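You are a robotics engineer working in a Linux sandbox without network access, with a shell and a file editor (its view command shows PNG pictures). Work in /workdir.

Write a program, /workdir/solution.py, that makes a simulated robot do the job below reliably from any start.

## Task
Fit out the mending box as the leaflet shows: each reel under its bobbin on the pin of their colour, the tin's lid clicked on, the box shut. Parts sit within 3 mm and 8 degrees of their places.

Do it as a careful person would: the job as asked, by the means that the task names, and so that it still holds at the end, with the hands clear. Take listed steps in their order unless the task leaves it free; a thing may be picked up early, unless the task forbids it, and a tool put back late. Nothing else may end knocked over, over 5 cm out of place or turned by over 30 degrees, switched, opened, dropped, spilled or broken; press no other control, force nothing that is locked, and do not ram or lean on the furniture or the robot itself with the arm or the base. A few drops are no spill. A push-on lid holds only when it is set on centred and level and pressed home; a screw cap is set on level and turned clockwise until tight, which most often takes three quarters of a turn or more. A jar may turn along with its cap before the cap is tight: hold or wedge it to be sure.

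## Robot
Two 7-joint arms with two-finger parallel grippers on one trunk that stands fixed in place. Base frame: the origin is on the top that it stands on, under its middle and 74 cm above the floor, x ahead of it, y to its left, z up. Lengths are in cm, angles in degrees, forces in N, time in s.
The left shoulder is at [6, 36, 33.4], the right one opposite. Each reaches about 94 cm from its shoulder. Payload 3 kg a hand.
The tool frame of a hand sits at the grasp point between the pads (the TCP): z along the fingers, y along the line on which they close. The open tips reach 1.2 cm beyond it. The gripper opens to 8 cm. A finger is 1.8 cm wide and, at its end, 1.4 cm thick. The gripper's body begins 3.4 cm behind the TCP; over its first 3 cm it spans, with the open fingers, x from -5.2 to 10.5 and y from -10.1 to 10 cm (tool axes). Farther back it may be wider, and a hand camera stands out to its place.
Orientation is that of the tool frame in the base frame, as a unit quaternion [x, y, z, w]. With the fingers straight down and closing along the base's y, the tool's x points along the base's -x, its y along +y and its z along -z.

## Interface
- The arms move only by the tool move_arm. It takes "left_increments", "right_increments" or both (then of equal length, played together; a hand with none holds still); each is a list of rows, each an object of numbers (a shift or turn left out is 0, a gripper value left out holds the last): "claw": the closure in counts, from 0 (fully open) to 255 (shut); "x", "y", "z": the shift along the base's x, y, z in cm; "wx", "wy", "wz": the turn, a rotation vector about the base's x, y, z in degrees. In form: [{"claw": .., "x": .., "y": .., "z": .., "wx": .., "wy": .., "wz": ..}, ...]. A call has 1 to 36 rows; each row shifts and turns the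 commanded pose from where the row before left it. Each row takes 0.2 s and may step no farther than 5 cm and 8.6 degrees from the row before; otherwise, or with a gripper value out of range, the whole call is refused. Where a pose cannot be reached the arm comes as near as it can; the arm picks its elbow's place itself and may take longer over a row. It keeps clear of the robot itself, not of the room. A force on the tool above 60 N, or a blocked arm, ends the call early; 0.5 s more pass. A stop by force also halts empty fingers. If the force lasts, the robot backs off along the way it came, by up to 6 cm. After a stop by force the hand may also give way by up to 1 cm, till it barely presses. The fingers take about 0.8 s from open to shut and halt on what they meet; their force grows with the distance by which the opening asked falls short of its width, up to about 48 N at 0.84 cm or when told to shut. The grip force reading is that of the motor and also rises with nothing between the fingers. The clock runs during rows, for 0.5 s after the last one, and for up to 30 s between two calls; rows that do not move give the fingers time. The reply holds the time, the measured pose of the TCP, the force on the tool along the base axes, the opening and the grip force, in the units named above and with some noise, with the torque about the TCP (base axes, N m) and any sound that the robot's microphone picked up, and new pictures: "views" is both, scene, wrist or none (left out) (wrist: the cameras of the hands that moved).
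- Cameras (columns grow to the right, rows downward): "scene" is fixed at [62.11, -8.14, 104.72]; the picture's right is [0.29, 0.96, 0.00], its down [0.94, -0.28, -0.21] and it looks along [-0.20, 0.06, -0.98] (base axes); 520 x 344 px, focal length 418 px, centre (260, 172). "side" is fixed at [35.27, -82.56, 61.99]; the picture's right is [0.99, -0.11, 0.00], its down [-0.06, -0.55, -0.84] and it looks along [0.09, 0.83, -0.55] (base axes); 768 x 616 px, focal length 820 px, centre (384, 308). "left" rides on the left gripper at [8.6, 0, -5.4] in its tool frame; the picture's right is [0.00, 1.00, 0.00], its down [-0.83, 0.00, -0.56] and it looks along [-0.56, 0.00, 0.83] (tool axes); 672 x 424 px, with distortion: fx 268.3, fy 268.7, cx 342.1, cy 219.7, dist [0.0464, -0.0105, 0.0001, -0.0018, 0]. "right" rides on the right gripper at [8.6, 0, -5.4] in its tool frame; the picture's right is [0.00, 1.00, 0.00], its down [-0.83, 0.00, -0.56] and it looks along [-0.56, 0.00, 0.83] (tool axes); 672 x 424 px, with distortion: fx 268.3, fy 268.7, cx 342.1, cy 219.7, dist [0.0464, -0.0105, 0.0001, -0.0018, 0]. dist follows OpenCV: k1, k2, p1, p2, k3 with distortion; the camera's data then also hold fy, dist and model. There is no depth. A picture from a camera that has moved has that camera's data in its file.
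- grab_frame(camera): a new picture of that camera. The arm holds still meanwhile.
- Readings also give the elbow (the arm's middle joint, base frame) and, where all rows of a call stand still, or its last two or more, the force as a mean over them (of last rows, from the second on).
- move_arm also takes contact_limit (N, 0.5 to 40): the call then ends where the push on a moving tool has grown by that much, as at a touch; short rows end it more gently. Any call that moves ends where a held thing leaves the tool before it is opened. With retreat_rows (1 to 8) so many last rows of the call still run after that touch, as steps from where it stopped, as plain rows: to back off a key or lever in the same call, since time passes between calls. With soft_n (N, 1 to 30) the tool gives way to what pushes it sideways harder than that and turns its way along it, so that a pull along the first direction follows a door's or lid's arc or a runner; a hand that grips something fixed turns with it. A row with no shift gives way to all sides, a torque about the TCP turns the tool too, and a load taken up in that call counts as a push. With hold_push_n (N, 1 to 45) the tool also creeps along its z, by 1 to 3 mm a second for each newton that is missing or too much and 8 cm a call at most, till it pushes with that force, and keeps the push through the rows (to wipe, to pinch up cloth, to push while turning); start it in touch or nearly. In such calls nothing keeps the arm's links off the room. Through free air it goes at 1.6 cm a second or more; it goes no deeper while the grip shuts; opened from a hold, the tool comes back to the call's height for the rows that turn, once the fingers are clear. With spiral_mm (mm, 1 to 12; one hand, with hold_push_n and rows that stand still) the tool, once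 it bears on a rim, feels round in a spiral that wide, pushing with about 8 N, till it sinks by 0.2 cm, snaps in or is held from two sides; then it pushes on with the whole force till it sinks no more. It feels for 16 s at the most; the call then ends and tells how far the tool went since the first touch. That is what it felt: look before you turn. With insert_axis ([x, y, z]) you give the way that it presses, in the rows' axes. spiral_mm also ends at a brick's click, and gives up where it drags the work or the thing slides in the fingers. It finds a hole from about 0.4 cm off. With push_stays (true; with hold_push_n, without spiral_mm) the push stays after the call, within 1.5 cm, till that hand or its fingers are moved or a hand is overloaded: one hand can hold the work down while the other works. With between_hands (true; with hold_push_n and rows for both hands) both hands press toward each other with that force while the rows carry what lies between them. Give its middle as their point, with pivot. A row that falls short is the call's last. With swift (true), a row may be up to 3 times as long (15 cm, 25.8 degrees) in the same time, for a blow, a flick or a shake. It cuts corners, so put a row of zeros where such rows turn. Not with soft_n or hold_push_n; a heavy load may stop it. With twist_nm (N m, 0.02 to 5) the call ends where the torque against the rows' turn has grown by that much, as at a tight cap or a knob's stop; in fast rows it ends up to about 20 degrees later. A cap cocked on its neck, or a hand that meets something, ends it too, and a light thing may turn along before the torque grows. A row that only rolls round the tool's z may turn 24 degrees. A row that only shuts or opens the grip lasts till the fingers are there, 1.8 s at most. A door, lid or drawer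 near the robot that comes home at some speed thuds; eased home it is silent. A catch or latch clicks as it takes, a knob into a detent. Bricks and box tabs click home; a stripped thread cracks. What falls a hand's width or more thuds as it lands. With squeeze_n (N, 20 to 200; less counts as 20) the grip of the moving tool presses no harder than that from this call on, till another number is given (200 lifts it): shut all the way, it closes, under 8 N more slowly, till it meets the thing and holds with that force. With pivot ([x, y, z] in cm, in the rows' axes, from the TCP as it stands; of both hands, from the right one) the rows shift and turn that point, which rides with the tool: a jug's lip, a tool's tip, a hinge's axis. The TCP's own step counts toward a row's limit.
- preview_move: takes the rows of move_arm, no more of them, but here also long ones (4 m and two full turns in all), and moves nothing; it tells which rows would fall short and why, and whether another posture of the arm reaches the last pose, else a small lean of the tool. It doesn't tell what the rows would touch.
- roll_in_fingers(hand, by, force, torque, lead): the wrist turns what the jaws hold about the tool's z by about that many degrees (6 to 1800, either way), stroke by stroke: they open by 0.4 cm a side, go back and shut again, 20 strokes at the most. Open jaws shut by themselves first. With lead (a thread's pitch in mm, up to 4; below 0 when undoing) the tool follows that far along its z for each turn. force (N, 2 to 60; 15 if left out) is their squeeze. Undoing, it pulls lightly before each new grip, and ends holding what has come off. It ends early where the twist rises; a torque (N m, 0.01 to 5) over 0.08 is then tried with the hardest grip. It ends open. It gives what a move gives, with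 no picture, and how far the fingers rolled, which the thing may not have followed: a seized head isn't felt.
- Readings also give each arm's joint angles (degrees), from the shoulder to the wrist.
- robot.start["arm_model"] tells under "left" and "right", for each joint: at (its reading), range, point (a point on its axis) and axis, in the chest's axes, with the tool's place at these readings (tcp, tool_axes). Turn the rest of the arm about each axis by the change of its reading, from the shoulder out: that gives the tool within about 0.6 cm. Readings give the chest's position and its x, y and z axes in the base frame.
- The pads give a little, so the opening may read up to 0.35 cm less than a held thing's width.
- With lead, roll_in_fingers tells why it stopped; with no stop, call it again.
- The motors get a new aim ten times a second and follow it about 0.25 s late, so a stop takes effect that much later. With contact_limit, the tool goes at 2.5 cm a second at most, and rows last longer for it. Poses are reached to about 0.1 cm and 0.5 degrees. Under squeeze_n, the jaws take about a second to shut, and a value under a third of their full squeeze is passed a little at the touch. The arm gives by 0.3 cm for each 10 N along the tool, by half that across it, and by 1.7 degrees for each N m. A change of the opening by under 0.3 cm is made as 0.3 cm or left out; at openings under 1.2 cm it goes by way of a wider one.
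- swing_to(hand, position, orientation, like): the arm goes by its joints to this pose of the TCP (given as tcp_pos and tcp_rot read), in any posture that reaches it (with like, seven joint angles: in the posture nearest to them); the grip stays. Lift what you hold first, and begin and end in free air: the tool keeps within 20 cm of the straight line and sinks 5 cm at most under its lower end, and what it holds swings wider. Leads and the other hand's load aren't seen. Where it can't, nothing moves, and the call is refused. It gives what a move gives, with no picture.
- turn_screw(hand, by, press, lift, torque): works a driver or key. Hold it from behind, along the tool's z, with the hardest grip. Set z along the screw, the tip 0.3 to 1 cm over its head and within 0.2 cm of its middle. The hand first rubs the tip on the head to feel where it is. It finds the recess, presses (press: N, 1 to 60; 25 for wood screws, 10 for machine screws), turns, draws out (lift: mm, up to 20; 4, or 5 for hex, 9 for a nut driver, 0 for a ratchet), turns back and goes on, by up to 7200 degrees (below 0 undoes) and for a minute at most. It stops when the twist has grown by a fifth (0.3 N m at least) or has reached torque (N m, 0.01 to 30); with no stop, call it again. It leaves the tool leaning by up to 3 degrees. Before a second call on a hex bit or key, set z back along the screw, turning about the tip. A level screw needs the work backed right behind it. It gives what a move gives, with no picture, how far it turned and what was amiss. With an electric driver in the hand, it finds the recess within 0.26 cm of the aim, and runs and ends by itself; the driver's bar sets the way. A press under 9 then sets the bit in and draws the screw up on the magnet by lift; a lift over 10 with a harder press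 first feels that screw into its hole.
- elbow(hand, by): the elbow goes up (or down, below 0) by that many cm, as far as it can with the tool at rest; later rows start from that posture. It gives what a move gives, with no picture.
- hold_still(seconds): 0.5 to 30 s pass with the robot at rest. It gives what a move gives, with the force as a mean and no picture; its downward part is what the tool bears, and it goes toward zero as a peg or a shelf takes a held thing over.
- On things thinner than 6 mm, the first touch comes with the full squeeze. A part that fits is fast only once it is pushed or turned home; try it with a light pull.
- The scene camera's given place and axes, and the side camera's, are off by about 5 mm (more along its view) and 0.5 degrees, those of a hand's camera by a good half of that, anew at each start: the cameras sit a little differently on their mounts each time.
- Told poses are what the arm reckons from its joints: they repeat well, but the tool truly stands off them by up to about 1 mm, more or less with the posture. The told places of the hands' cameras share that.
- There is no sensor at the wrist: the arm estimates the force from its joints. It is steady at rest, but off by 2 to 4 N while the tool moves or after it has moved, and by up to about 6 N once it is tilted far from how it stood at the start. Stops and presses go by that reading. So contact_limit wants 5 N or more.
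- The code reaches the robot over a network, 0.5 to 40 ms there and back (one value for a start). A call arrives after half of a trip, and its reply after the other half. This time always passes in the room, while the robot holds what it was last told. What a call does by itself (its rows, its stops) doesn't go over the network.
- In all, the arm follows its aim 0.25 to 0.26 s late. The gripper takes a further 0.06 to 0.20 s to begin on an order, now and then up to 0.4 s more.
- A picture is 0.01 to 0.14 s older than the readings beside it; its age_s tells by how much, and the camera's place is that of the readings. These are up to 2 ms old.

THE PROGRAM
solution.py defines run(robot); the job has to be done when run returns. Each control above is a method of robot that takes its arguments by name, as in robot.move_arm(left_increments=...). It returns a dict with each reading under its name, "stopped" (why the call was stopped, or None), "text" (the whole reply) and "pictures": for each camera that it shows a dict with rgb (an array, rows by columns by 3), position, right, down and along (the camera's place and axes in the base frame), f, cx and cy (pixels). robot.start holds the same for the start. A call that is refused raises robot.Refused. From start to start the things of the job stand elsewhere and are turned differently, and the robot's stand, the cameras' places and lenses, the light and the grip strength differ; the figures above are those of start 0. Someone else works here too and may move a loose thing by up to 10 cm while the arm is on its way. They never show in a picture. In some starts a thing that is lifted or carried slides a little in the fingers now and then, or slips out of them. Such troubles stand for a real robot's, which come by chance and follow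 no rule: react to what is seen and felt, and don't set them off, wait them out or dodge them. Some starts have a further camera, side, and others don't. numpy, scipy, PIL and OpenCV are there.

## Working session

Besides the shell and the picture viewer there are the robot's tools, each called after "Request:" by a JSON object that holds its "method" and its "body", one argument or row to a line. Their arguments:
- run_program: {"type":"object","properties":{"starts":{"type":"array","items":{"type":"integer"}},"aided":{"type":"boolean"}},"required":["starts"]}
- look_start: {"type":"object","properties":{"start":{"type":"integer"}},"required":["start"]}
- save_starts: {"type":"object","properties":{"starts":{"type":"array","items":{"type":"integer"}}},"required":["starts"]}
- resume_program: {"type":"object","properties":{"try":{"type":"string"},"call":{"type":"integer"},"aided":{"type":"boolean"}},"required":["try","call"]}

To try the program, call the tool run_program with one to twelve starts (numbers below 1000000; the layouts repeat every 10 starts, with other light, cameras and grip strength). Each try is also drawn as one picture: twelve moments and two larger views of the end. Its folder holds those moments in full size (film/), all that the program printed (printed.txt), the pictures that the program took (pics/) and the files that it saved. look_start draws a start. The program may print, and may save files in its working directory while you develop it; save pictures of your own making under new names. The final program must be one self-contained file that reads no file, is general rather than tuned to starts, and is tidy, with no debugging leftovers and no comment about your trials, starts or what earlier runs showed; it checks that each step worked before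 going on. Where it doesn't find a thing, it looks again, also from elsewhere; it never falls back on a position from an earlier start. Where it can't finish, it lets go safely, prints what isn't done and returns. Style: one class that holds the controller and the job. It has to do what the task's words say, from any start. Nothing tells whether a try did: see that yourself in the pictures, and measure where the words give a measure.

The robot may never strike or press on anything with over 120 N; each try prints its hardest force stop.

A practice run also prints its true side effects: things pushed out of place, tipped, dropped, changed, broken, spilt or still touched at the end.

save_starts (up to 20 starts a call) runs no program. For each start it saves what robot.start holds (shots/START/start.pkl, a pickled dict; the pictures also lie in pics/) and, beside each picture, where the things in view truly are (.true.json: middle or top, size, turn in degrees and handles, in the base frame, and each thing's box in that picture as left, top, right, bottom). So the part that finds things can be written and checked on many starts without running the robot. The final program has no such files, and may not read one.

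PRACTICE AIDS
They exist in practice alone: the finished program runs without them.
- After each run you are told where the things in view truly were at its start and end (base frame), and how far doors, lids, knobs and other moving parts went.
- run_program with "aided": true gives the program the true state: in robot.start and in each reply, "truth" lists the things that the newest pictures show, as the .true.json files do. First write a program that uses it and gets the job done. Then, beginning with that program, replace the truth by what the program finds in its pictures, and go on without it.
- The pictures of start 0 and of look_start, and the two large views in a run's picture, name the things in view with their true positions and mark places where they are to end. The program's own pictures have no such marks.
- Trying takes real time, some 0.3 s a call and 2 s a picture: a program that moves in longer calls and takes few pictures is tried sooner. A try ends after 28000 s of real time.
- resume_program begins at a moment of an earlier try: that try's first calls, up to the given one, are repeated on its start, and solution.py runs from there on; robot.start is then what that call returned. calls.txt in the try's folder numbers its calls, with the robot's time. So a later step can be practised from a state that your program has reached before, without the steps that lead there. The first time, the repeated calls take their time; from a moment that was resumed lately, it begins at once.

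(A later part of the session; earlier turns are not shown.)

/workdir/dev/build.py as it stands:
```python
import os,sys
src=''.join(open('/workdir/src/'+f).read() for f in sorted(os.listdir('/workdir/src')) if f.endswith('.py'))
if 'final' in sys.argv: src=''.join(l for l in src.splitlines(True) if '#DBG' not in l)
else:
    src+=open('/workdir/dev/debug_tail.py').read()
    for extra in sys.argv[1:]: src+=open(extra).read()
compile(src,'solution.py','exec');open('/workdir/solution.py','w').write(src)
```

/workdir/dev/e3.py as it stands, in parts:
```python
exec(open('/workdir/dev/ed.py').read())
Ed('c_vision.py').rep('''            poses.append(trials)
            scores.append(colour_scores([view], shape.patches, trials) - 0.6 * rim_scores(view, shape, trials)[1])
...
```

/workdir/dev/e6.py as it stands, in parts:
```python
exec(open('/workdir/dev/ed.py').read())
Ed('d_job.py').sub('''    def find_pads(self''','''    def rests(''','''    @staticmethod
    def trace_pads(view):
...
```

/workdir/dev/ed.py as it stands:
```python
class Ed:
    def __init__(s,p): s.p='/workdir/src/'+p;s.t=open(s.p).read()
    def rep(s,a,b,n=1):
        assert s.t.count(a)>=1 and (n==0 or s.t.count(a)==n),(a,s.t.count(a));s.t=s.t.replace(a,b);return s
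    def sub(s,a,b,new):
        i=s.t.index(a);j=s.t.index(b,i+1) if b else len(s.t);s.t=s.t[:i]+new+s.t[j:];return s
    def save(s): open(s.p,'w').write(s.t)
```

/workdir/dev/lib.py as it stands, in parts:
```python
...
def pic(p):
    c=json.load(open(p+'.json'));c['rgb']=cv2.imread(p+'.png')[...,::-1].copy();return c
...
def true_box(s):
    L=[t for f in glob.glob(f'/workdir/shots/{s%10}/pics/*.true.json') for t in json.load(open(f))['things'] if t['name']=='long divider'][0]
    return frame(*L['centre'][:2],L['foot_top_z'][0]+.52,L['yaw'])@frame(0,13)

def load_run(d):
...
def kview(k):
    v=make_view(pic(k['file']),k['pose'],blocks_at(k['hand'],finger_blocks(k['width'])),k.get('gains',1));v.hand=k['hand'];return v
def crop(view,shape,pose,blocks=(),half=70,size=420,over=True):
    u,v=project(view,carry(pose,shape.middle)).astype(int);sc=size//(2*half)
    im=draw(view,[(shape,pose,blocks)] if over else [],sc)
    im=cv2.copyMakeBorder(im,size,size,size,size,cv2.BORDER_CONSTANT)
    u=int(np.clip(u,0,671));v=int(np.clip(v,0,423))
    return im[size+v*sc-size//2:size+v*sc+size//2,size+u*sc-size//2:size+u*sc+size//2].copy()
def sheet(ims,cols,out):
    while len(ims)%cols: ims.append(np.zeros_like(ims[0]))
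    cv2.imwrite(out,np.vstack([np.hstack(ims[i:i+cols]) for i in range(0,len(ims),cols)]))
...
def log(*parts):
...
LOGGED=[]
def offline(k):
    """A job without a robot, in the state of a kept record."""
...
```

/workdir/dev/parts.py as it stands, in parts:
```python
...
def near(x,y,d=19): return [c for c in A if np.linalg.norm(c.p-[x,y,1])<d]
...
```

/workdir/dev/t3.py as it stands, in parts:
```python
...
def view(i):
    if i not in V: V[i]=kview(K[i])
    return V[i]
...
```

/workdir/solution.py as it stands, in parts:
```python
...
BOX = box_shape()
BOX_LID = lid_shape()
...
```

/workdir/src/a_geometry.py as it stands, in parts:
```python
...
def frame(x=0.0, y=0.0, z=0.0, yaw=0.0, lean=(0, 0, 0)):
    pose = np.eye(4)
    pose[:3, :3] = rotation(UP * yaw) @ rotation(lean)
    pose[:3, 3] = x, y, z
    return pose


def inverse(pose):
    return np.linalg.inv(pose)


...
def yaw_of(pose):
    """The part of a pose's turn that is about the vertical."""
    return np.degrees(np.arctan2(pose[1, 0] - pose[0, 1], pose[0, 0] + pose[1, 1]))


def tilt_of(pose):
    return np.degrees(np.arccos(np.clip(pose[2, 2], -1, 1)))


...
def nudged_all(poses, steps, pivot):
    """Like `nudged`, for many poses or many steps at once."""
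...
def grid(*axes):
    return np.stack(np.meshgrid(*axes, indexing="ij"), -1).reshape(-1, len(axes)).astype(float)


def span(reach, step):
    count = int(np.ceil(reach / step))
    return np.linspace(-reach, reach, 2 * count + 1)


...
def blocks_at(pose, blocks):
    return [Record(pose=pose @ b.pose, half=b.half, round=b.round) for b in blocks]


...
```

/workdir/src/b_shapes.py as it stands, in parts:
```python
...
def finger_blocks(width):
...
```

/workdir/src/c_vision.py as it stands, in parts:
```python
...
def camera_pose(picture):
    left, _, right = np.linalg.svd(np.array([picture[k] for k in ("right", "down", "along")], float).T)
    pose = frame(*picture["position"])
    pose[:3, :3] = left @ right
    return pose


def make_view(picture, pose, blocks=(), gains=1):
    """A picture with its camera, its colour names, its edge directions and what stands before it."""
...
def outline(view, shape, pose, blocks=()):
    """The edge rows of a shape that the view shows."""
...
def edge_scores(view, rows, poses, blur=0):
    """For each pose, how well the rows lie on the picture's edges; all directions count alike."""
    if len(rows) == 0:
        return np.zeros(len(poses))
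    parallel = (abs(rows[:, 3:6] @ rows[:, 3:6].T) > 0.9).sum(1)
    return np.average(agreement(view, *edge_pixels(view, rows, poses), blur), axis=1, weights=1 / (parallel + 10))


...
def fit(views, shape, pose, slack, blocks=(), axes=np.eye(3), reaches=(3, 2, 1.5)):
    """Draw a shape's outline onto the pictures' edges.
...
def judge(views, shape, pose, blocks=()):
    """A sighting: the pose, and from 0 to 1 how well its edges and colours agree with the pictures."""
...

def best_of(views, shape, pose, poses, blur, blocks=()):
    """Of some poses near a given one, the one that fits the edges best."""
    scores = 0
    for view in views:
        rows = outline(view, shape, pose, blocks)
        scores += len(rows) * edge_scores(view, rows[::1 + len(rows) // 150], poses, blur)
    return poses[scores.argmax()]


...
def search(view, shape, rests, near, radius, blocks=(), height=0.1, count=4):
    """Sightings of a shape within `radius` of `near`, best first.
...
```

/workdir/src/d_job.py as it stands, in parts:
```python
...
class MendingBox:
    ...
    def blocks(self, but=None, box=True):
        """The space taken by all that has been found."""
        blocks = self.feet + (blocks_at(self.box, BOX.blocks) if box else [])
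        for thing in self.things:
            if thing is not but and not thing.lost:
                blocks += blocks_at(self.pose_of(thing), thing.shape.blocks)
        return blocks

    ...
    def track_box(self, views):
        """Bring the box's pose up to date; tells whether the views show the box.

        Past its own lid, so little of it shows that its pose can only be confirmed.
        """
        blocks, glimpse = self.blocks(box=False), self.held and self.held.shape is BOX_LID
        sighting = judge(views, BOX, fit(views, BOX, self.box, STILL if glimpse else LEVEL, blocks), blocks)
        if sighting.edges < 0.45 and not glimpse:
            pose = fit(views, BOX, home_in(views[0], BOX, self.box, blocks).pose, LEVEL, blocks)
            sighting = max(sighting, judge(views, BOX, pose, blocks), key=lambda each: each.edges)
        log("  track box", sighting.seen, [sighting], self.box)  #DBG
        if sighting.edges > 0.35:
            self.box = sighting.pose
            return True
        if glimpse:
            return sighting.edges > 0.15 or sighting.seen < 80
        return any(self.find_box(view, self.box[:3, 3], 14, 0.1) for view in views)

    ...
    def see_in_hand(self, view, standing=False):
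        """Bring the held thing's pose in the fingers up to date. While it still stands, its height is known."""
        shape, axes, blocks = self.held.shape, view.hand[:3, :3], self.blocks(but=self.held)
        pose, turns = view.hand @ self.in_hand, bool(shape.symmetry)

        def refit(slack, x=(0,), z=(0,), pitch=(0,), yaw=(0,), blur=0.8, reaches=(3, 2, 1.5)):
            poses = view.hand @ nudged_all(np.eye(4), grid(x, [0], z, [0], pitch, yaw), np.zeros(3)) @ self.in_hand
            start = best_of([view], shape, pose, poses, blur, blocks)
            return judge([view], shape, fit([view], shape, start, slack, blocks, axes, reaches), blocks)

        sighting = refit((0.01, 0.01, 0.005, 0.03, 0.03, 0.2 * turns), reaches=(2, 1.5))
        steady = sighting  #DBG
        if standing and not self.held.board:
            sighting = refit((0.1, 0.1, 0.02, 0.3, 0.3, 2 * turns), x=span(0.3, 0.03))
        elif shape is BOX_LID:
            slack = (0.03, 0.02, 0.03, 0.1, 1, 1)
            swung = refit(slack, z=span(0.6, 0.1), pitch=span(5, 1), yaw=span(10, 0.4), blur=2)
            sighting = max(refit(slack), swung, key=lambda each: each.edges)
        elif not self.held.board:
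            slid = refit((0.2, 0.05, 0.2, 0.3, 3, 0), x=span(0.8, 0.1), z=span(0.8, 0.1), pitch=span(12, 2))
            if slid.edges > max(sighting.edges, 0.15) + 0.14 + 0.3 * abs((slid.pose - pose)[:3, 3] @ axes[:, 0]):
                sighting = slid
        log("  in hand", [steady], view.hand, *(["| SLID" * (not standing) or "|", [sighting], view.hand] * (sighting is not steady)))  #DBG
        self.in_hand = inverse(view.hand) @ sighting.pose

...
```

```bash
cd /workdir; cat > dev/e1.py <<'E'
exec(open('/workdir/dev/ed.py').read())
Ed('d_job.py').sub('''            sighting = refit((0.1, 0.1, 0.02''','''        log("  in hand"''','''            sighting = clearest(sighting, refit((0.1, 0.1, 0.02, 0.3, 0.3, 2 * turns), x=span(0.3, 0.03)))
        elif shape is BOX_LID:
            slack = (0.03, 0.02, 0.03, 0.1, 1, 1)
            sighting = clearest(refit(slack), refit(slack, z=span(0.6, 0.1), pitch=span(5, 1), yaw=span(10, 0.4), blur=2))
        elif not self.held.board:
            for slide, swing, least in ((0.8, 12, 0.15), (1.3, 34, 0.25)):
                if swing < 20 or sighting.edges < least:
                    slid = refit((0.2, 0.05, 0.2, 0.3, 3, 0), span(slide, 0.1), span(slide, 0.1), span(swing, 2))
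                    along = (inverse(view.hand) @ slid.pose @ inverse(self.in_hand))[0, 3]
                    if slid.edges > max(sighting.edges, least) + 0.14 + 0.3 * abs(along):
                        sighting = slid
''').rep('''max(sighting, judge(views, BOX, pose, blocks), key=lambda each: each.edges)''','''clearest(sighting, judge(views, BOX, pose, blocks))''').save()
Ed('c_vision.py').rep('''def best_of(''','''def clearest(*sightings):
    return max(sightings, key=lambda sighting: sighting.edges)


def best_of(''').save()
E
python3 dev/e1.py; sed -n '/def see_in_hand/,/def goal/p' src/d_job.py; cat > dev/t20.py <<'E'
exec(open('/workdir/dev/lib.py').read())
for d,ids in (('016_start36',(51,52)),('016_start32',(107,108)),('012_start25',(78,85)),('015_start1',(112,)),('015_start0',(222,)),('015_start2',(147,148,165,241)),('012_start30',(93,)),('016_start40',(95,))):
  K=load_run('runs/'+d)
  for i in ids:
    k=K[i];j=offline(k);t=j.T[k['held']];v=kview(k);j.held=t;j.in_hand=k['in_hand'];t0=time.time();j.see_in_hand(v)
    print(d,i,t.name,LOGGED[-1],np.degrees(j.in_hand[0,2]).round(),round(time.time()-t0,1))
E
python3 dev/t20.py; sleep 200; cat dev/t19.out
```

```text
    def see_in_hand(self, view, standing=False):
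        """Bring the held thing's pose in the fingers up to date. While it still stands, its height is known."""
        shape, axes, blocks = self.held.shape, view.hand[:3, :3], self.blocks(but=self.held)
        pose, turns = view.hand @ self.in_hand, bool(shape.symmetry)

        def refit(slack, x=(0,), z=(0,), pitch=(0,), yaw=(0,), blur=0.8, reaches=(3, 2, 1.5)):
            poses = view.hand @ nudged_all(np.eye(4), grid(x, [0], z, [0], pitch, yaw), np.zeros(3)) @ self.in_hand
            start = best_of([view], shape, pose, poses, blur, blocks)
            return judge([view], shape, fit([view], shape, start, slack, blocks, axes, reaches), blocks)

        sighting = refit((0.01, 0.01, 0.005, 0.03, 0.03, 0.2 * turns), reaches=(2, 1.5))
        steady = sighting  #DBG
        if standing and not self.held.board:
            sighting = clearest(sighting, refit((0.1, 0.1, 0.02, 0.3, 0.3, 2 * turns), x=span(0.3, 0.03)))
        elif shape is BOX_LID:
            slack = (0.03, 0.02, 0.03, 0.1, 1, 1)
            sighting = clearest(refit(slack), refit(slack, z=span(0.6, 0.1), pitch=span(5, 1), yaw=span(10, 0.4), blur=2))
        elif not self.held.board:
            for slide, swing, least in ((0.8, 12, 0.15), (1.3, 34, 0.25)):
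                if swing < 20 or sighting.edges < least:
                    slid = refit((0.2, 0.05, 0.2, 0.3, 3, 0), span(slide, 0.1), span(slide, 0.1), span(swing, 2))
                    along = (inverse(view.hand) @ slid.pose @ inverse(self.in_hand))[0, 3]
                    if slid.edges > max(sighting.edges, least) + 0.14 + 0.3 * abs(along):
                        sighting = slid
        log("  in hand", [steady], view.hand, *(["| SLID" * (not standing) or "|", [sighting], view.hand] * (sighting is not steady)))  #DBG
        self.in_hand = inverse(view.hand) @ sighting.pose

    def goal(self, home, yaw):
016_start36 51 blue reel   in hand e0.15 c0.90 n156 [-0.01  0.   -2.95] yaw -130 | SLID e0.62 c1.00 n157 [-1.09 -0.01 -3.66] yaw -130 18.0 0.9
016_start36 52 blue reel   in hand e0.10 c0.97 n156 [-0.01  0.   -2.95] yaw -130 | SLID e0.60 c1.00 n141 [-1.68 -0.   -3.44] yaw -130 30.0 0.9
016_start32 107 button tin   in hand e0.10 c0.78 n182 [-0.03 -0.   -1.89] yaw 100 0.0 1.2
016_start32 108 button tin   in hand e0.18 c0.62 n178 [-0.03 -0.   -1.89] yaw 100 | SLID e0.54 c0.72 n161 [ 0.09 -0.01 -2.38] yaw 100 -1.0 0.2
012_start25 78 yellow bobbin   in hand e0.42 c0.95 n85 [-0.01 -0.   -1.4 ] yaw 90 -0.0 0.2
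012_start25 85 green bobbin   in hand e0.46 c0.95 n86 [ 0.   -0.01 -1.39] yaw 90 0.0 0.2
015_start1 112 red bobbin   in hand e0.11 c0.59 n128 [ 0.21  0.01 -1.41] yaw 50 | SLID e0.62 c0.97 n128 [ 0.46  0.01 -1.84] yaw 50 -2.0 0.2
015_start0 222 tin's lid   in hand e0.22 c0.94 n83 [-0.22  0.01 -1.48] yaw 60 | SLID e0.50 c0.97 n66 [ 0.17  0.   -1.97] yaw 60 1.0 0.2
015_start2 147 thimble   in hand e0.13 c0.00 n83 [-0.09  0.01 -1.82] yaw 130 -0.0 0.9
015_start2 148 thimble   in hand e0.09 c0.00 n83 [-0.09  0.01 -1.82] yaw 130 -0.0 1.1
015_start2 165 thimble   in hand e0.20 c0.03 n85 [-0.05 -0.   -1.77] yaw 80 | SLID e0.40 c0.04 n86 [ 0.1   0.01 -1.71] yaw 80 -7.0 0.2
015_start2 241 thimble   in hand e0.00 c0.10 n86 [ 0.01  0.01 -1.92] yaw 80 | SLID e0.36 c0.25 n86 [-0.08  0.   -2.14] yaw 80 1.0 0.2
012_start30 93 wax cake   in hand e0.13 c0.47 n82 [-0.06  0.   -1.93] yaw 100 | SLID e0.42 c0.42 n82 [-0.13  0.01 -2.23] yaw 100 1.0 0.2
016_start40 95 wax cake   in hand e0.00 c0.00 n0 [-0.11 -0.   -1.87] yaw 100 0.0 0.1
```

```bash
cd /workdir; cat > dev/t20.py <<'E'
exec(open('/workdir/dev/lib.py').read())
K=load_run('runs/016_start32');ims=[]
for i,h in ((106,107),(107,107),(107,109),(108,109)):
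    k=K[i];j=offline(k);t=j.T[k['held']];v=kview(k);ih=K[h]['in_hand']
    ims.append(crop(v,t.shape,v.hand@ih,half=100,size=400));print(judge([v],t.shape,v.hand@ih).edges)
sheet(ims,4,'dev/a.png')
E
python3 dev/t20.py; grep "v10[5-9]\]" runs/016_start32/log.txt | cut -c1-170; cat dev/t19.out; pgrep -f t19
```

```text
0.638918915233333
0.09078828751742815
0.42387632490366844
0.498917274615101
[v105]   low 183 e0.66 c0.97 [0.01 0.   0.02] yaw 0.0 axis [0. 0.]
[v105]     settle [ 0.04 -0.07 -0.  ] [ 0.21  0.14 -0.3 ]
[v105]   gripped 4.04 20.00 [-0.04  0.   -1.9 ]
[v106]   in hand e0.63 c0.94 [-0.03 -0.   -1.89] yaw 100.0 axis [-0.1  0. ] | e0.64 c0.97 [-0.03 -0.01 -1.89] yaw 100.0 axis [0.  0.1]
[v106]   place yaw 131.41 1.93
[v107]   in hand e0.10 c0.78 [-0.03 -0.   -1.89] yaw 100.0 axis [0.  0.1]
[v107]   track box 605 e0.57 c0.94 [-0.06  0.08 -0.01] yaw -0.0 axis [0. 0.]
[v108]   in hand e0.18 c0.47 [-0.03 -0.   -1.89] yaw 100.0 axis [0.  0.1] | SLID e0.54 c0.52 [ 0.09 -0.01 -2.38] yaw 100.0 axis [-1.4  0.1]
[v108]     settle [ 0.02  0.03 -0.44] [ 0.17 -1.21 -0.31]
[v108]     settle [-0.02  0.01 -0.08] [ 0.01 -0.01  0.24]
[v108]   inserted [-0.09  0.02 -0.09] [-1.4, 0.1, 4.8] 4.00
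[v109]   in hand e0.48 c0.59 [ 0.08 -0.01 -2.39] yaw 100.0 axis [-1.4  0.1]
7185
7195
7196
```

View /workdir/dev/a.png

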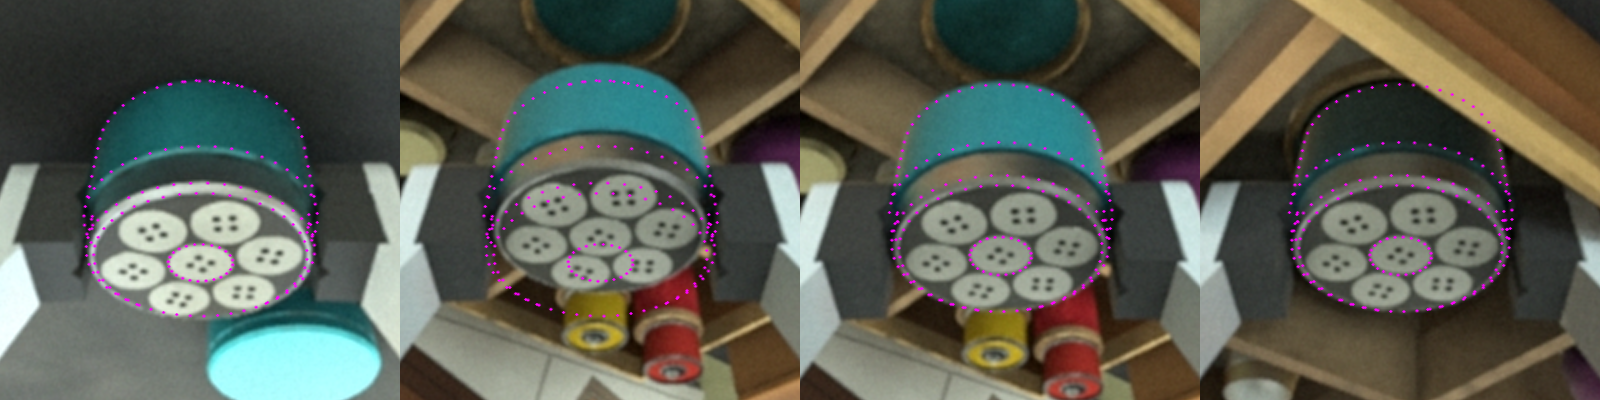

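```bash
cd /workdir; cat > dev/t20.py <<'E'
exec(open('/workdir/dev/lib.py').read())
K=load_run('runs/016_start32');k=K[107];j=offline(k);t=j.T[k['held']];v=kview(k);ih=k['in_hand'];blocks=j.blocks(but=t);pose=v.hand@ih
G=grid(span(.8,.1),[0],span(.8,.1),[0],span(12,2),[0])
poses=v.hand@nudged_all(np.eye(4),G,np.zeros(3))@ih
rows=outline(v,t.shape,pose,blocks)
for blur in (.8,1.3):
  for st in (1,2):
    sc=edge_scores(v,rows[::st],poses,blur)
    for i in np.argsort(-sc)[:3]:
        s=judge([v],t.shape,fit([v],t.shape,poses[i],(0.2, 0.05, 0.2, 0.3, 3, 0),blocks,v.hand[:3,:3]),blocks)
        print(blur,st,G[i],round(sc[i],2),round(s.edges,2),(inverse(v.hand)@s.pose@inverse(ih))[:3,3])
E
python3 dev/t20.py; sleep 120; cat dev/t19.out
```

```text
0.8 1 [ 0.5  0.  -0.8  0.  -2.   0. ] 0.38 0.43 [ 0.51 -0.01 -0.8 ]
0.8 1 [-0.1  0.  -0.4  0.   0.   0. ] 0.38 0.47 [-0.01 -0.   -0.47]
0.8 1 [ 0.1  0.  -0.6  0.   2.   0. ] 0.38 0.46 [ 0.02  0.   -0.5 ]
0.8 2 [ 0.5  0.  -0.8  0.  -2.   0. ] 0.4 0.43 [ 0.51 -0.01 -0.8 ]
0.8 2 [-0.1  0.  -0.4  0.   0.   0. ] 0.39 0.47 [-0.01 -0.   -0.47]
0.8 2 [ 0.4  0.  -0.7  0.  -2.   0. ] 0.39 0.43 [ 0.38  0.   -0.72]
1.3 1 [ 0.2  0.  -0.6  0.   0.   0. ] 0.35 0.45 [ 0.02  0.   -0.5 ]
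1.3 1 [ 0.1  0.  -0.5  0.   0.   0. ] 0.35 0.46 [-0.   -0.   -0.48]
1.3 1 [ 0.1  0.  -0.5  0.   2.   0. ] 0.35 0.4 [ 0.04  0.   -0.47]
1.3 2 [ 0.2  0.  -0.6  0.   0.   0. ] 0.36 0.45 [ 0.02  0.   -0.5 ]
1.3 2 [ 0.1  0.  -0.5  0.   0.   0. ] 0.36 0.46 [-0.   -0.   -0.48]
1.3 2 [ 0.4  0.  -0.7  0.  -2.   0. ] 0.36 0.43 [ 0.38  0.   -0.72]
26 [('first short divider', array([ 11.07, -18.86])), ('red reel', array([29.28,  5.69])), ('green reel', array([34.98,  5.68])), ('blue reel', array([23.56,  5.69])), ('red bobbin', array([23.64, -0.34])), ('yellow bobbin', array([35.01, -0.32])), ('blue bobbin', array([29.32, -0.32])), ('thimble', array([ 21.39, -14.34])), ('wax cake', array([ 33.91, -14.85])), ('pincushion', array([33.88, -7.34])), ('button tin', array([26.38, -7.34])), ("tin's lid", array([ 27.34, -14.89])), ("box's lid", array([-27.15,  -4.32]))]
  spot box's lid e0.59 c1.00 n580 [-27.15  -4.32   0.03] yaw 90 []
  spot long divider e0.36 c0.91 n601 [ -0.13 -12.8    0.  ] yaw -0 [0.25, 0.22]
  spot first short divider e0.47 c0.98 n329 [ 11.07 -18.86   0.01] yaw -0 [0.38, 0.38]
  spot second short divider e0.41 c0.93 n450 [ -7.36 -18.34   0.  ] yaw -0 [0.38, 0.35]
  spot tin's lid e0.60 c1.00 n135 [ 27.34 -14.89  -0.01] yaw -0 []
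  spot pincushion e0.55 c0.94 n90 [33.88 -7.34  0.01] yaw -0 []
  spot button tin e0.50 c0.99 n225 [26.38 -7.34 -0.  ] yaw -0 []
  spot red reel e0.69 c1.00 n159 [29.28  5.69  0.  ] yaw -0 []
  spot green reel e0.67 c1.00 n158 [34.98  5.68  0.  ] yaw -0 []
  spot blue reel e0.66 c1.00 n161 [23.56  5.69 -0.  ] yaw -0 []
  spot wax cake e0.70 c1.00 n95 [ 33.91 -14.85   0.01] yaw -0 [0.22, 0.22]
  spot thimble e0.36 c0.93 n174 [ 21.39 -14.34  -0.01] yaw -0 []
  spot red bobbin e0.60 c0.99 n128 [23.64 -0.34 -0.  ] yaw -0 []
  spot yellow bobbin e0.69 c0.97 n127 [35.01 -0.32  0.01] yaw -0 []
  spot blue bobbin e0.67 c0.96 n128 [29.32 -0.32  0.  ] yaw -0 []
box's lid              e 0.59 (26) 0.73  c 1.00 (4) 1.00
long divider           e 0.38 (26) 0.60  c 0.91 (26) 1.00
first short divider    e 0.48 (26) 0.66  c 0.98 (26) 1.00
second short divider   e 0.41 (26) 0.61  c 0.93 (26) 0.99
tin's lid              e 0.60 (26) 0.71  c 0.97 (11) 1.00
tape measure           e 0.52 (26) 0.73  c 0.92 (26) 1.00
pincushion             e 0.55 (9) 0.59  c 0.90 (16) 0.94
button tin             e 0.48 (27) 0.53  c 0.99 (26) 1.00
red reel               e 0.66 (1) 0.69  c 0.99 (43) 1.00
yellow reel            e 0.46 (26) 0.65  c 0.81 (31) 1.00
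green reel             e 0.63 (22) 0.68  c 0.99 (8) 1.00
blue reel              e 0.64 (1) 0.68  c 0.98 (31) 1.00
wax cake               e 0.66 (6) 0.72  c 1.00 (16) 1.00
thimble                e 0.34 (1) 0.49  c 0.93 (26) 1.00
red bobbin             e 0.53 (11) 0.60  c 0.86 (35) 0.96
yellow bobbin          e 0.63 (11) 0.70  c 0.95 (35) 0.98
green bobbin           e 0.44 (26) 0.60  c 0.81 (26) 0.97
blue bobbin            e 0.60 (36) 0.67  c 0.92 (35) 0.96
41 29.19602455743929
[(0.08, 26), (0.16, 34), (0.18, 37), (0.18, 10), (0.18, 23), (0.18, 24), (0.19, 25), (0.2, 12)]
```

```bash
cd /workdir; grep -n "def span" -A4 src/a_geometry.py; cat > dev/e1.py <<'E'
exec(open('/workdir/dev/ed.py').read())
Ed('d_job.py').sub('''            for slide, swing, least in''','''        log("  in hand"''','''            limits = [(0.1, 0.8, 12), (0.8, 0.8, 12), (1.3, 1.3, 34)][:3 if sighting.edges < 0.25 else 2]
            slid = max((refit((0.2, 0.05, 0.2, 0.3, 3, 0), span(x, 0.1), span(z, 0.1), span(pitch, 2))
                        for x, z, pitch in limits), key=credit)
            if credit(slid) > max(sighting.edges, 0.15):
                sighting = slid
''').rep('''        sighting = refit((0.01, 0.01, 0.005,''','''        def credit(slid):
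            slide = inverse(view.hand) @ slid.pose @ inverse(self.in_hand)
            return slid.edges - 0.13 - 0.3 * abs(slide[0, 3]) - 0.004 * tilt_of(slide)

        sighting = refit((0.01, 0.01, 0.005,''').save()
E
grep -c "def credit" src/d_job.py || python3 dev/e1.py; cat > dev/t20.py <<'E'
exec(open('/workdir/dev/lib.py').read())
for d,ids in (('016_start36',(51,52)),('016_start32',(107,108)),('012_start25',(78,85)),('015_start1',(112,)),('015_start0',(222,)),('015_start2',(147,148,165,241)),('012_start30',(93,)),('016_start40',(95,))):
  K=load_run('runs/'+d)
  for i in ids:
    k=K[i];j=offline(k);t=j.T[k['held']];v=kview(k);j.held=t;j.in_hand=k['in_hand'];t0=time.time();j.see_in_hand(v)
    print(d,i,t.name,LOGGED[-1],np.degrees(j.in_hand[0,2]).round(),round(time.time()-t0,1))
E
python3 dev/t20.py; awk '/== blue reel/{p=1} /== thimble/{exit} p' runs/016_start37/log.txt | grep -v "settle\|track box\|place yaw" | cut -c1-190 | awk '/== (red|yellow|green) bobbin/{q=1} /== blue bobbin/{q=0} !q'
```

```text
92:def span(reach, step):
93-    count = int(np.ceil(reach / step))
94-    return np.linspace(-reach, reach, 2 * count + 1)
95-
96-
0
016_start36 51 blue reel   in hand e0.15 c0.90 n156 [-0.01  0.   -2.95] yaw -130 | SLID e0.62 c1.00 n157 [-1.09 -0.01 -3.66] yaw -130 18.0 0.5
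016_start36 52 blue reel   in hand e0.10 c0.97 n156 [-0.01  0.   -2.95] yaw -130 | SLID e0.60 c1.00 n141 [-1.68 -0.   -3.44] yaw -130 30.0 0.4
016_start32 107 button tin   in hand e0.10 c0.78 n182 [-0.03 -0.   -1.89] yaw 100 | SLID e0.47 c0.94 n182 [-0.05 -0.01 -2.36] yaw 100 0.0 0.5
016_start32 108 button tin   in hand e0.18 c0.62 n178 [-0.03 -0.   -1.89] yaw 100 | SLID e0.54 c0.72 n161 [ 0.09 -0.01 -2.38] yaw 100 -1.0 0.4
012_start25 78 yellow bobbin   in hand e0.42 c0.95 n85 [-0.01 -0.   -1.4 ] yaw 90 -0.0 0.1
012_start25 85 green bobbin   in hand e0.46 c0.95 n86 [ 0.   -0.01 -1.39] yaw 90 0.0 0.1
015_start1 112 red bobbin   in hand e0.11 c0.59 n128 [ 0.21  0.01 -1.41] yaw 50 | SLID e0.62 c0.97 n128 [ 0.23  0.   -1.71] yaw 50 -0.0 0.8
015_start0 222 tin's lid   in hand e0.22 c0.94 n83 [-0.22  0.01 -1.48] yaw 60 | SLID e0.50 c0.97 n66 [ 0.17  0.   -1.97] yaw 60 1.0 0.5
015_start2 147 thimble   in hand e0.13 c0.00 n83 [-0.09  0.01 -1.82] yaw 130 -0.0 0.4
015_start2 148 thimble   in hand e0.09 c0.00 n83 [-0.09  0.01 -1.82] yaw 130 -0.0 0.4
015_start2 165 thimble   in hand e0.20 c0.03 n85 [-0.05 -0.   -1.77] yaw 80 | SLID e0.40 c0.04 n86 [ 0.1   0.01 -1.71] yaw 80 -7.0 0.4
015_start2 241 thimble   in hand e0.00 c0.10 n86 [ 0.01  0.01 -1.92] yaw 80 | SLID e0.36 c0.25 n86 [-0.08  0.   -2.14] yaw 80 1.0 0.5
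012_start30 93 wax cake   in hand e0.13 c0.47 n82 [-0.06  0.   -1.93] yaw 100 | SLID e0.42 c0.42 n82 [-0.13  0.01 -2.23] yaw 100 1.0 0.4
016_start40 95 wax cake   in hand e0.00 c0.00 n0 [-0.11 -0.   -1.87] yaw 100 0.0 0.1
[v47] == blue reel 222.80
[v47]   grasp worth 4.54 drawback 0.00 open 3.90 tilt 0.00 in hand 0.00 [0. 0. 3.]
[v48]   locate e0.68 c1.00 [ 0.09  0.05 -0.  ] yaw -0.0 axis [0. 0.] still 0.62
[v49]   low 156 e0.67 c1.00 [-0.    0.01 -0.  ] yaw -0.0 axis [0. 0.]
[v49]   gripped 2.41 22.50 [-0.01  0.   -3.01]
[v50]   in hand e0.61 c1.00 [-0.01 -0.   -3.01] yaw -130.0 axis [-0. -0.] | e0.61 c1.00 [-0.02 -0.   -3.01] yaw -130.0 axis [ 0.1 -0. ]
[v50]   NOTE 235.40 {'stopped in row 10 (left hand)': 'the held thing left the tool; the comman'} [-0.3, -0.4, -0.4]
[v50] TROUBLE it slipped out of the fingers
[v50] == blue reel 235.40
[v58]   there? red bobbin 512 e0.66 c0.96 [ 0.02  0.06 -0.01] yaw 1.3 axis [0. 0.]
[v58]   there? green bobbin 501 e0.58 c0.96 [0.03 0.03 0.01] yaw -0.0 axis [0. 0.]
[v58]   seek blue reel 0.67 e0.68 c0.99 [18.11  5.41  0.1 ] yaw -0.1 axis [0. 0.] tilt 0.00
[v58]   grasp worth 4.75 drawback 0.00 open 3.90 tilt 0.00 in hand 0.00 [0. 0. 3.]
[v59]   locate e0.72 c1.00 [ 0.02  0.02 -0.01] yaw 0.0 axis [0. 0.] still 0.72
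[v60]   low 156 e0.69 c1.00 [-0.04 -0.02 -0.04] yaw 0.0 axis [0. 0.]
[v60]   gripped 2.43 22.50 [ 0.04  0.   -3.01]
[v61]   in hand e0.61 c0.99 [ 0.05 -0.   -3.01] yaw 130.0 axis [-0.2 -0. ] | e0.63 c0.99 [ 0.07 -0.01 -3.02] yaw 130.0 axis [-0.2  0. ]
[v62]   in hand e0.53 c0.99 [ 0.07 -0.01 -3.02] yaw 130.0 axis [-0.2  0. ]
[v63]   in hand e0.55 c0.99 [ 0.07 -0.01 -3.02] yaw 130.0 axis [-0.2  0. ]
[v63]   NOTE 288.00 {'stopped in row 23 (left hand)': 'the force on the tool changed by as much'} [0.0, 0.3, 0.8]
[v63]   inserted [-0.01 -0.03 -0.06] [0.0, 0.3, 0.8] 2.43
[v64]   in hand e0.49 c0.94 [ 0.07 -0.01 -3.02] yaw 130.0 axis [-0.2  0. ]
[v65]   result 97 e0.65 c0.93 [ 0.08 -0.02  0.01] yaw 0.0 axis [-0.1 -0. ]
[v86] == blue bobbin 359.80
[v86]   grasp worth 4.80 drawback 0.00 open 3.50 tilt 0.00 in hand 0.00 [0.   0.   1.35]
[v87]   locate e0.66 c0.90 [0.04 0.02 0.01] yaw -0.0 axis [0. 0.] still 0.62
[v88]   low 128 e0.71 c0.98 [ 0.01 -0.01  0.01] yaw -0.0 axis [0. 0.]
[v88]   gripped 1.99 22.20 [-0.03  0.   -1.27]
[v89]   in hand e0.59 c1.00 [-0.02  0.   -1.27] yaw 100.0 axis [-0. -0.] | e0.63 c1.00 [ 0.02  0.   -1.28] yaw 100.0 axis [-0. -0.]
[v89]   NOTE 374.40 {'stopped in row 14 (left hand)': 'the held thing left the tool; the comman'} [1.0, 1.0, -0.8]
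[v89] TROUBLE it slipped out of the fingers
[v89] == blue bobbin 374.40
[v97]   seek blue bobbin 0.56 e0.64 c0.87 [15.26  2.92 -0.03] yaw 0.0 axis [0. 0.] tilt 0.00
[v97]   grasp worth 4.21 drawback 0.00 open 3.50 tilt 0.00 in hand 0.00 [0.   0.   1.35]
[v98]   locate e0.67 c0.99 [ 0.04 -0.    0.  ] yaw 0.0 axis [0. 0.] still 0.66
[v99]   low 0 e0.00 c0.00 [0.   0.   0.05] yaw 0.1 axis [-1.5 -0.1]
[v99]   gripped 1.99 22.30 [-0.01  0.   -1.45]
[v100]   in hand e0.00 c0.00 [-0.01 -0.   -1.45] yaw -0.0 axis [ 0.2 -0. ] | e0.00 c0.00 [-0.31  0.   -1.45] yaw -0.0 axis [ 0.2 -0. ]
[v101]   in hand e0.09 c0.39 [-0.31 -0.   -1.45] yaw 0.0 axis [ 0.2 -0. ] | SLID e0.53 c0.95 [ 0.12  0.   -1.48] yaw 0.0 axis [-0.1 -0. ]
[v102]   in hand e0.53 c0.95 [ 0.12 -0.   -1.48] yaw 0.0 axis [-0.1 -0. ]
[v102]   NOTE 429.60 {'stopped in row 5 (left hand)': 'the force on the tool changed by as much'} [-0.4, -1.8, 0.8]
[v102]   inserted [-0.07  0.02  1.08] [-0.4, -1.8, 0.8] 1.99
[v103]   in hand e0.52 c0.98 [ 0.12 -0.   -1.48] yaw 0.0 axis [-0.1 -0. ]
[v104]   in hand e0.52 c0.98 [ 0.12 -0.   -1.48] yaw 0.0 axis [-0.1 -0. ]
[v105]   in hand e0.52 c0.98 [ 0.12 -0.   -1.48] yaw 0.0 axis [-0.1 -0. ]
[v105]   inserted [-0.07  0.02 -0.18] [0.2, -1.5, 2.9] 1.99
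[v106]   in hand e0.51 c0.94 [ 0.12 -0.   -1.48] yaw 0.0 axis [-0.1 -0. ]
[v107]   result 91 e0.48 c0.94 [-0.01  0.   -0.03] yaw 0.0 axis [-2.   0.1]
```

```bash
cd /workdir; ls shots | sort -n | tr '\n' ' '; python3 dev/build.py
```

```text
0 1 2 3 4 5 6 7 8 9 10 11 12 13 14 15 16 17 18 19 
```

Request:
{"method": "save_starts", "body": {
  "starts": [500,501,502,503,504,505,506,507,508,509,510,511,512,513,514,515,516,517,518,519]
}}

```text
shots/500: start.pkl, pics/000_scene.true.json, pics/000_right.true.json, pics/000_left.true.json, pics/000_side.true.json
shots/501: start.pkl, pics/000_scene.true.json, pics/000_right.true.json, pics/000_left.true.json, pics/000_side.true.json
shots/502: start.pkl, pics/000_scene.true.json, pics/000_right.true.json, pics/000_left.true.json, pics/000_side.true.json
shots/503: start.pkl, pics/000_scene.true.json, pics/000_right.true.json, pics/000_left.true.json, pics/000_side.true.json
shots/504: start.pkl, pics/000_scene.true.json, pics/000_right.true.json, pics/000_left.true.json, pics/000_side.true.json
shots/505: start.pkl, pics/000_scene.true.json, pics/000_right.true.json, pics/000_left.true.json, pics/000_side.true.json
shots/506: start.pkl, pics/000_scene.true.json, pics/000_right.true.json, pics/000_left.true.json, pics/000_side.true.json
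shots/507: start.pkl, pics/000_scene.true.json, pics/000_right.true.json, pics/000_left.true.json, pics/000_side.true.json
shots/508: start.pkl, pics/000_scene.true.json, pics/000_right.true.json, pics/000_left.true.json, pics/000_side.true.json
shots/509: start.pkl, pics/000_scene.true.json, pics/000_right.true.json, pics/000_left.true.json, pics/000_side.true.json
shots/510: start.pkl, pics/000_scene.true.json, pics/000_right.true.json, pics/000_left.true.json, pics/000_side.true.json
shots/511: start.pkl, pics/000_scene.true.json, pics/000_right.true.json, pics/000_left.true.json, pics/000_side.true.json
shots/512: start.pkl, pics/000_scene.true.json, pics/000_right.true.json, pics/000_left.true.json, pics/000_side.true.json
shots/513: start.pkl, pics/000_scene.true.json, pics/000_right.true.json, pics/000_left.true.json, pics/000_side.true.json
shots/514: start.pkl, pics/000_scene.true.json, pics/000_right.true.json, pics/000_left.true.json, pics/000_side.true.json
shots/515: start.pkl, pics/000_scene.true.json, pics/000_right.true.json, pics/000_left.true.json, pics/000_side.true.json
shots/516: start.pkl, pics/000_scene.true.json, pics/000_right.true.json, pics/000_left.true.json, pics/000_side.true.json
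shots/517: start.pkl, pics/000_scene.true.json, pics/000_right.true.json, pics/000_left.true.json, pics/000_side.true.json
shots/518: start.pkl, pics/000_scene.true.json, pics/000_right.true.json, pics/000_left.true.json, pics/000_side.true.json
shots/519: start.pkl, pics/000_scene.true.json, pics/000_right.true.json, pics/000_left.true.json, pics/000_side.true.json
```

Request:
{"method": "save_starts", "body": {
  "starts": [520,521,522,523,524,525,526,527,528,529,530,531,532,533,534,535,536,537,538,539]
}}

```text
shots/520: start.pkl, pics/000_scene.true.json, pics/000_right.true.json, pics/000_left.true.json, pics/000_side.true.json
shots/521: start.pkl, pics/000_scene.true.json, pics/000_right.true.json, pics/000_left.true.json, pics/000_side.true.json
shots/522: start.pkl, pics/000_scene.true.json, pics/000_right.true.json, pics/000_left.true.json, pics/000_side.true.json
shots/523: start.pkl, pics/000_scene.true.json, pics/000_right.true.json, pics/000_left.true.json, pics/000_side.true.json
shots/524: start.pkl, pics/000_scene.true.json, pics/000_right.true.json, pics/000_left.true.json, pics/000_side.true.json
shots/525: start.pkl, pics/000_scene.true.json, pics/000_right.true.json, pics/000_left.true.json, pics/000_side.true.json
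shots/526: start.pkl, pics/000_scene.true.json, pics/000_right.true.json, pics/000_left.true.json, pics/000_side.true.json
shots/527: start.pkl, pics/000_scene.true.json, pics/000_right.true.json, pics/000_left.true.json, pics/000_side.true.json
shots/528: start.pkl, pics/000_scene.true.json, pics/000_right.true.json, pics/000_left.true.json, pics/000_side.true.json
shots/529: start.pkl, pics/000_scene.true.json, pics/000_right.true.json, pics/000_left.true.json, pics/000_side.true.json
shots/530: start.pkl, pics/000_scene.true.json, pics/000_right.true.json, pics/000_left.true.json, pics/000_side.true.json
shots/531: start.pkl, pics/000_scene.true.json, pics/000_right.true.json, pics/000_left.true.json, pics/000_side.true.json
shots/532: start.pkl, pics/000_scene.true.json, pics/000_right.true.json, pics/000_left.true.json, pics/000_side.true.json
shots/533: start.pkl, pics/000_scene.true.json, pics/000_right.true.json, pics/000_left.true.json, pics/000_side.true.json
shots/534: start.pkl, pics/000_scene.true.json, pics/000_right.true.json, pics/000_left.true.json, pics/000_side.true.json
shots/535: start.pkl, pics/000_scene.true.json, pics/000_right.true.json, pics/000_left.true.json, pics/000_side.true.json
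shots/536: start.pkl, pics/000_scene.true.json, pics/000_right.true.json, pics/000_left.true.json, pics/000_side.true.json
shots/537: start.pkl, pics/000_scene.true.json, pics/000_right.true.json, pics/000_left.true.json, pics/000_side.true.json
shots/538: start.pkl, pics/000_scene.true.json, pics/000_right.true.json, pics/000_left.true.json, pics/000_side.true.json
shots/539: start.pkl, pics/000_scene.true.json, pics/000_right.true.json, pics/000_left.true.json, pics/000_side.true.json
```

```bash
cd /workdir; cat > dev/t21.py <<'E'
exec(open('/workdir/dev/lib.py').read())
from multiprocessing import Pool
cv2.setNumThreads(1)
def fb(v,near,radius,h):
    rests = [frame(z=near[2], yaw=yaw) for yaw in range(0, 360, 4)]
    s=search(v,BOX,rests,near,radius,[],h,count=2);return s[0] if s else None
def one(a):
    s,f=a;p=pic(f);v=make_view(p,camera_pose(p));t0=time.time();x=fb(v,np.array([45.,0,1]),55,.1)
    if x is None: return f'{s}:NONE'
    d=inverse(true_box(s))@x.pose;ok=np.hypot(*d[:2,3])<3 and abs(yaw_of(d))<4
    return f'{s}:{x.score:.2f}/{time.time()-t0:.0f}s'+('' if ok else ' BAD')
def two(a):
    d,g=a;K=load_run(d);k=K[0];p=pic(k['file']);p['rgb']=(p['rgb']*k['gains']/np.mean(k['gains'])*g).clip(0,255);v=make_view(p,k['pose'],blocks_at(k['hand'],finger_blocks(8)));t0=time.time()
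    x=fb(v,k['box'][:3,3],14,1.2)
    return f'{d[-2:]}{g}:'+('NONE' if x is None else f'{x.score:.2f}/{time.time()-t0:.0f}s'+(' BAD'*int(np.abs(x.pose-K[6]['box']).max()>1.5)))
A=[(s,f'shots/{s}/pics/000_scene') for s in range(500,540)]+[(int(d.split('start')[-1]),sorted(glob.glob(d+'/pics/*_scene.png'))[-1][:-4]) for d in sorted(glob.glob('runs/016*'))]
with Pool(2) as p:
    print(*p.map(one,A,1),flush=True)
    print(*p.map(two,[(f'runs/016_start{s}',g) for s in (38,43) for g in ((1.25,1,.75),(.75,1,1.25),(.88,1.2,.88),(1.12,.82,1.12),(1.1,1.1,.72),(.9,.9,1.25))],1))
E
OMP_NUM_THREADS=1 OPENBLAS_NUM_THREADS=1 timeout 570 python3 dev/t21.py
```

```text
500:0.52/0s 501:0.52/0s 502:0.44/0s 503:0.54/0s 504:0.42/0s 505:0.20/0s 506:0.47/0s 507:0.55/0s 508:0.44/0s 509:0.45/0s 510:0.44/0s 511:0.35/0s 512:0.43/0s 513:0.50/0s 514:0.50/0s 515:0.51/0s 516:0.50/0s 517:0.54/0s 518:0.54/0s 519:0.49/0s 520:0.24/0s 521:0.02/0s BAD 522:0.50/0s 523:0.51/0s 524:0.43/0s 525:0.54/0s 526:0.53/0s 527:0.37/0s 528:NONE 529:0.51/0s 530:0.29/0s 531:0.55/0s 532:0.50/0s 533:0.52/0s 534:0.34/0s 535:0.45/0s 536:0.57/0s 537:0.54/0s 538:0.51/0s 539:0.51/0s 32:0.55/0s 33:0.51/0s 34:0.50/0s 35:0.46/0s 36:0.50/0s 37:0.56/0s 38:0.53/0s 39:0.50/0s 40:0.51/0s 41:0.45/0s 42:0.56/0s 43:0.52/0s
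38(1.25, 1, 0.75):0.41/0s 38(0.75, 1, 1.25):0.55/1s 38(0.88, 1.2, 0.88):0.53/0s 38(1.12, 0.82, 1.12):0.45/0s 38(1.1, 1.1, 0.72):0.39/0s 38(0.9, 0.9, 1.25):0.62/0s 43(1.25, 1, 0.75):0.36/0s 43(0.75, 1, 1.25):0.40/1s 43(0.88, 1.2, 0.88):0.41/0s 43(1.12, 0.82, 1.12):0.43/0s 43(1.1, 1.1, 0.72):0.36/0s 43(0.9, 0.9, 1.25):0.54/0s
```

```bash
cd /workdir; python3 -c "
import cv2,numpy as np
cv2.imwrite('dev/a.png',np.hstack([cv2.imread(f'shots/{s}/pics/000_scene.png') for s in (521,528,505)]))"
```

```text
(no output)
```

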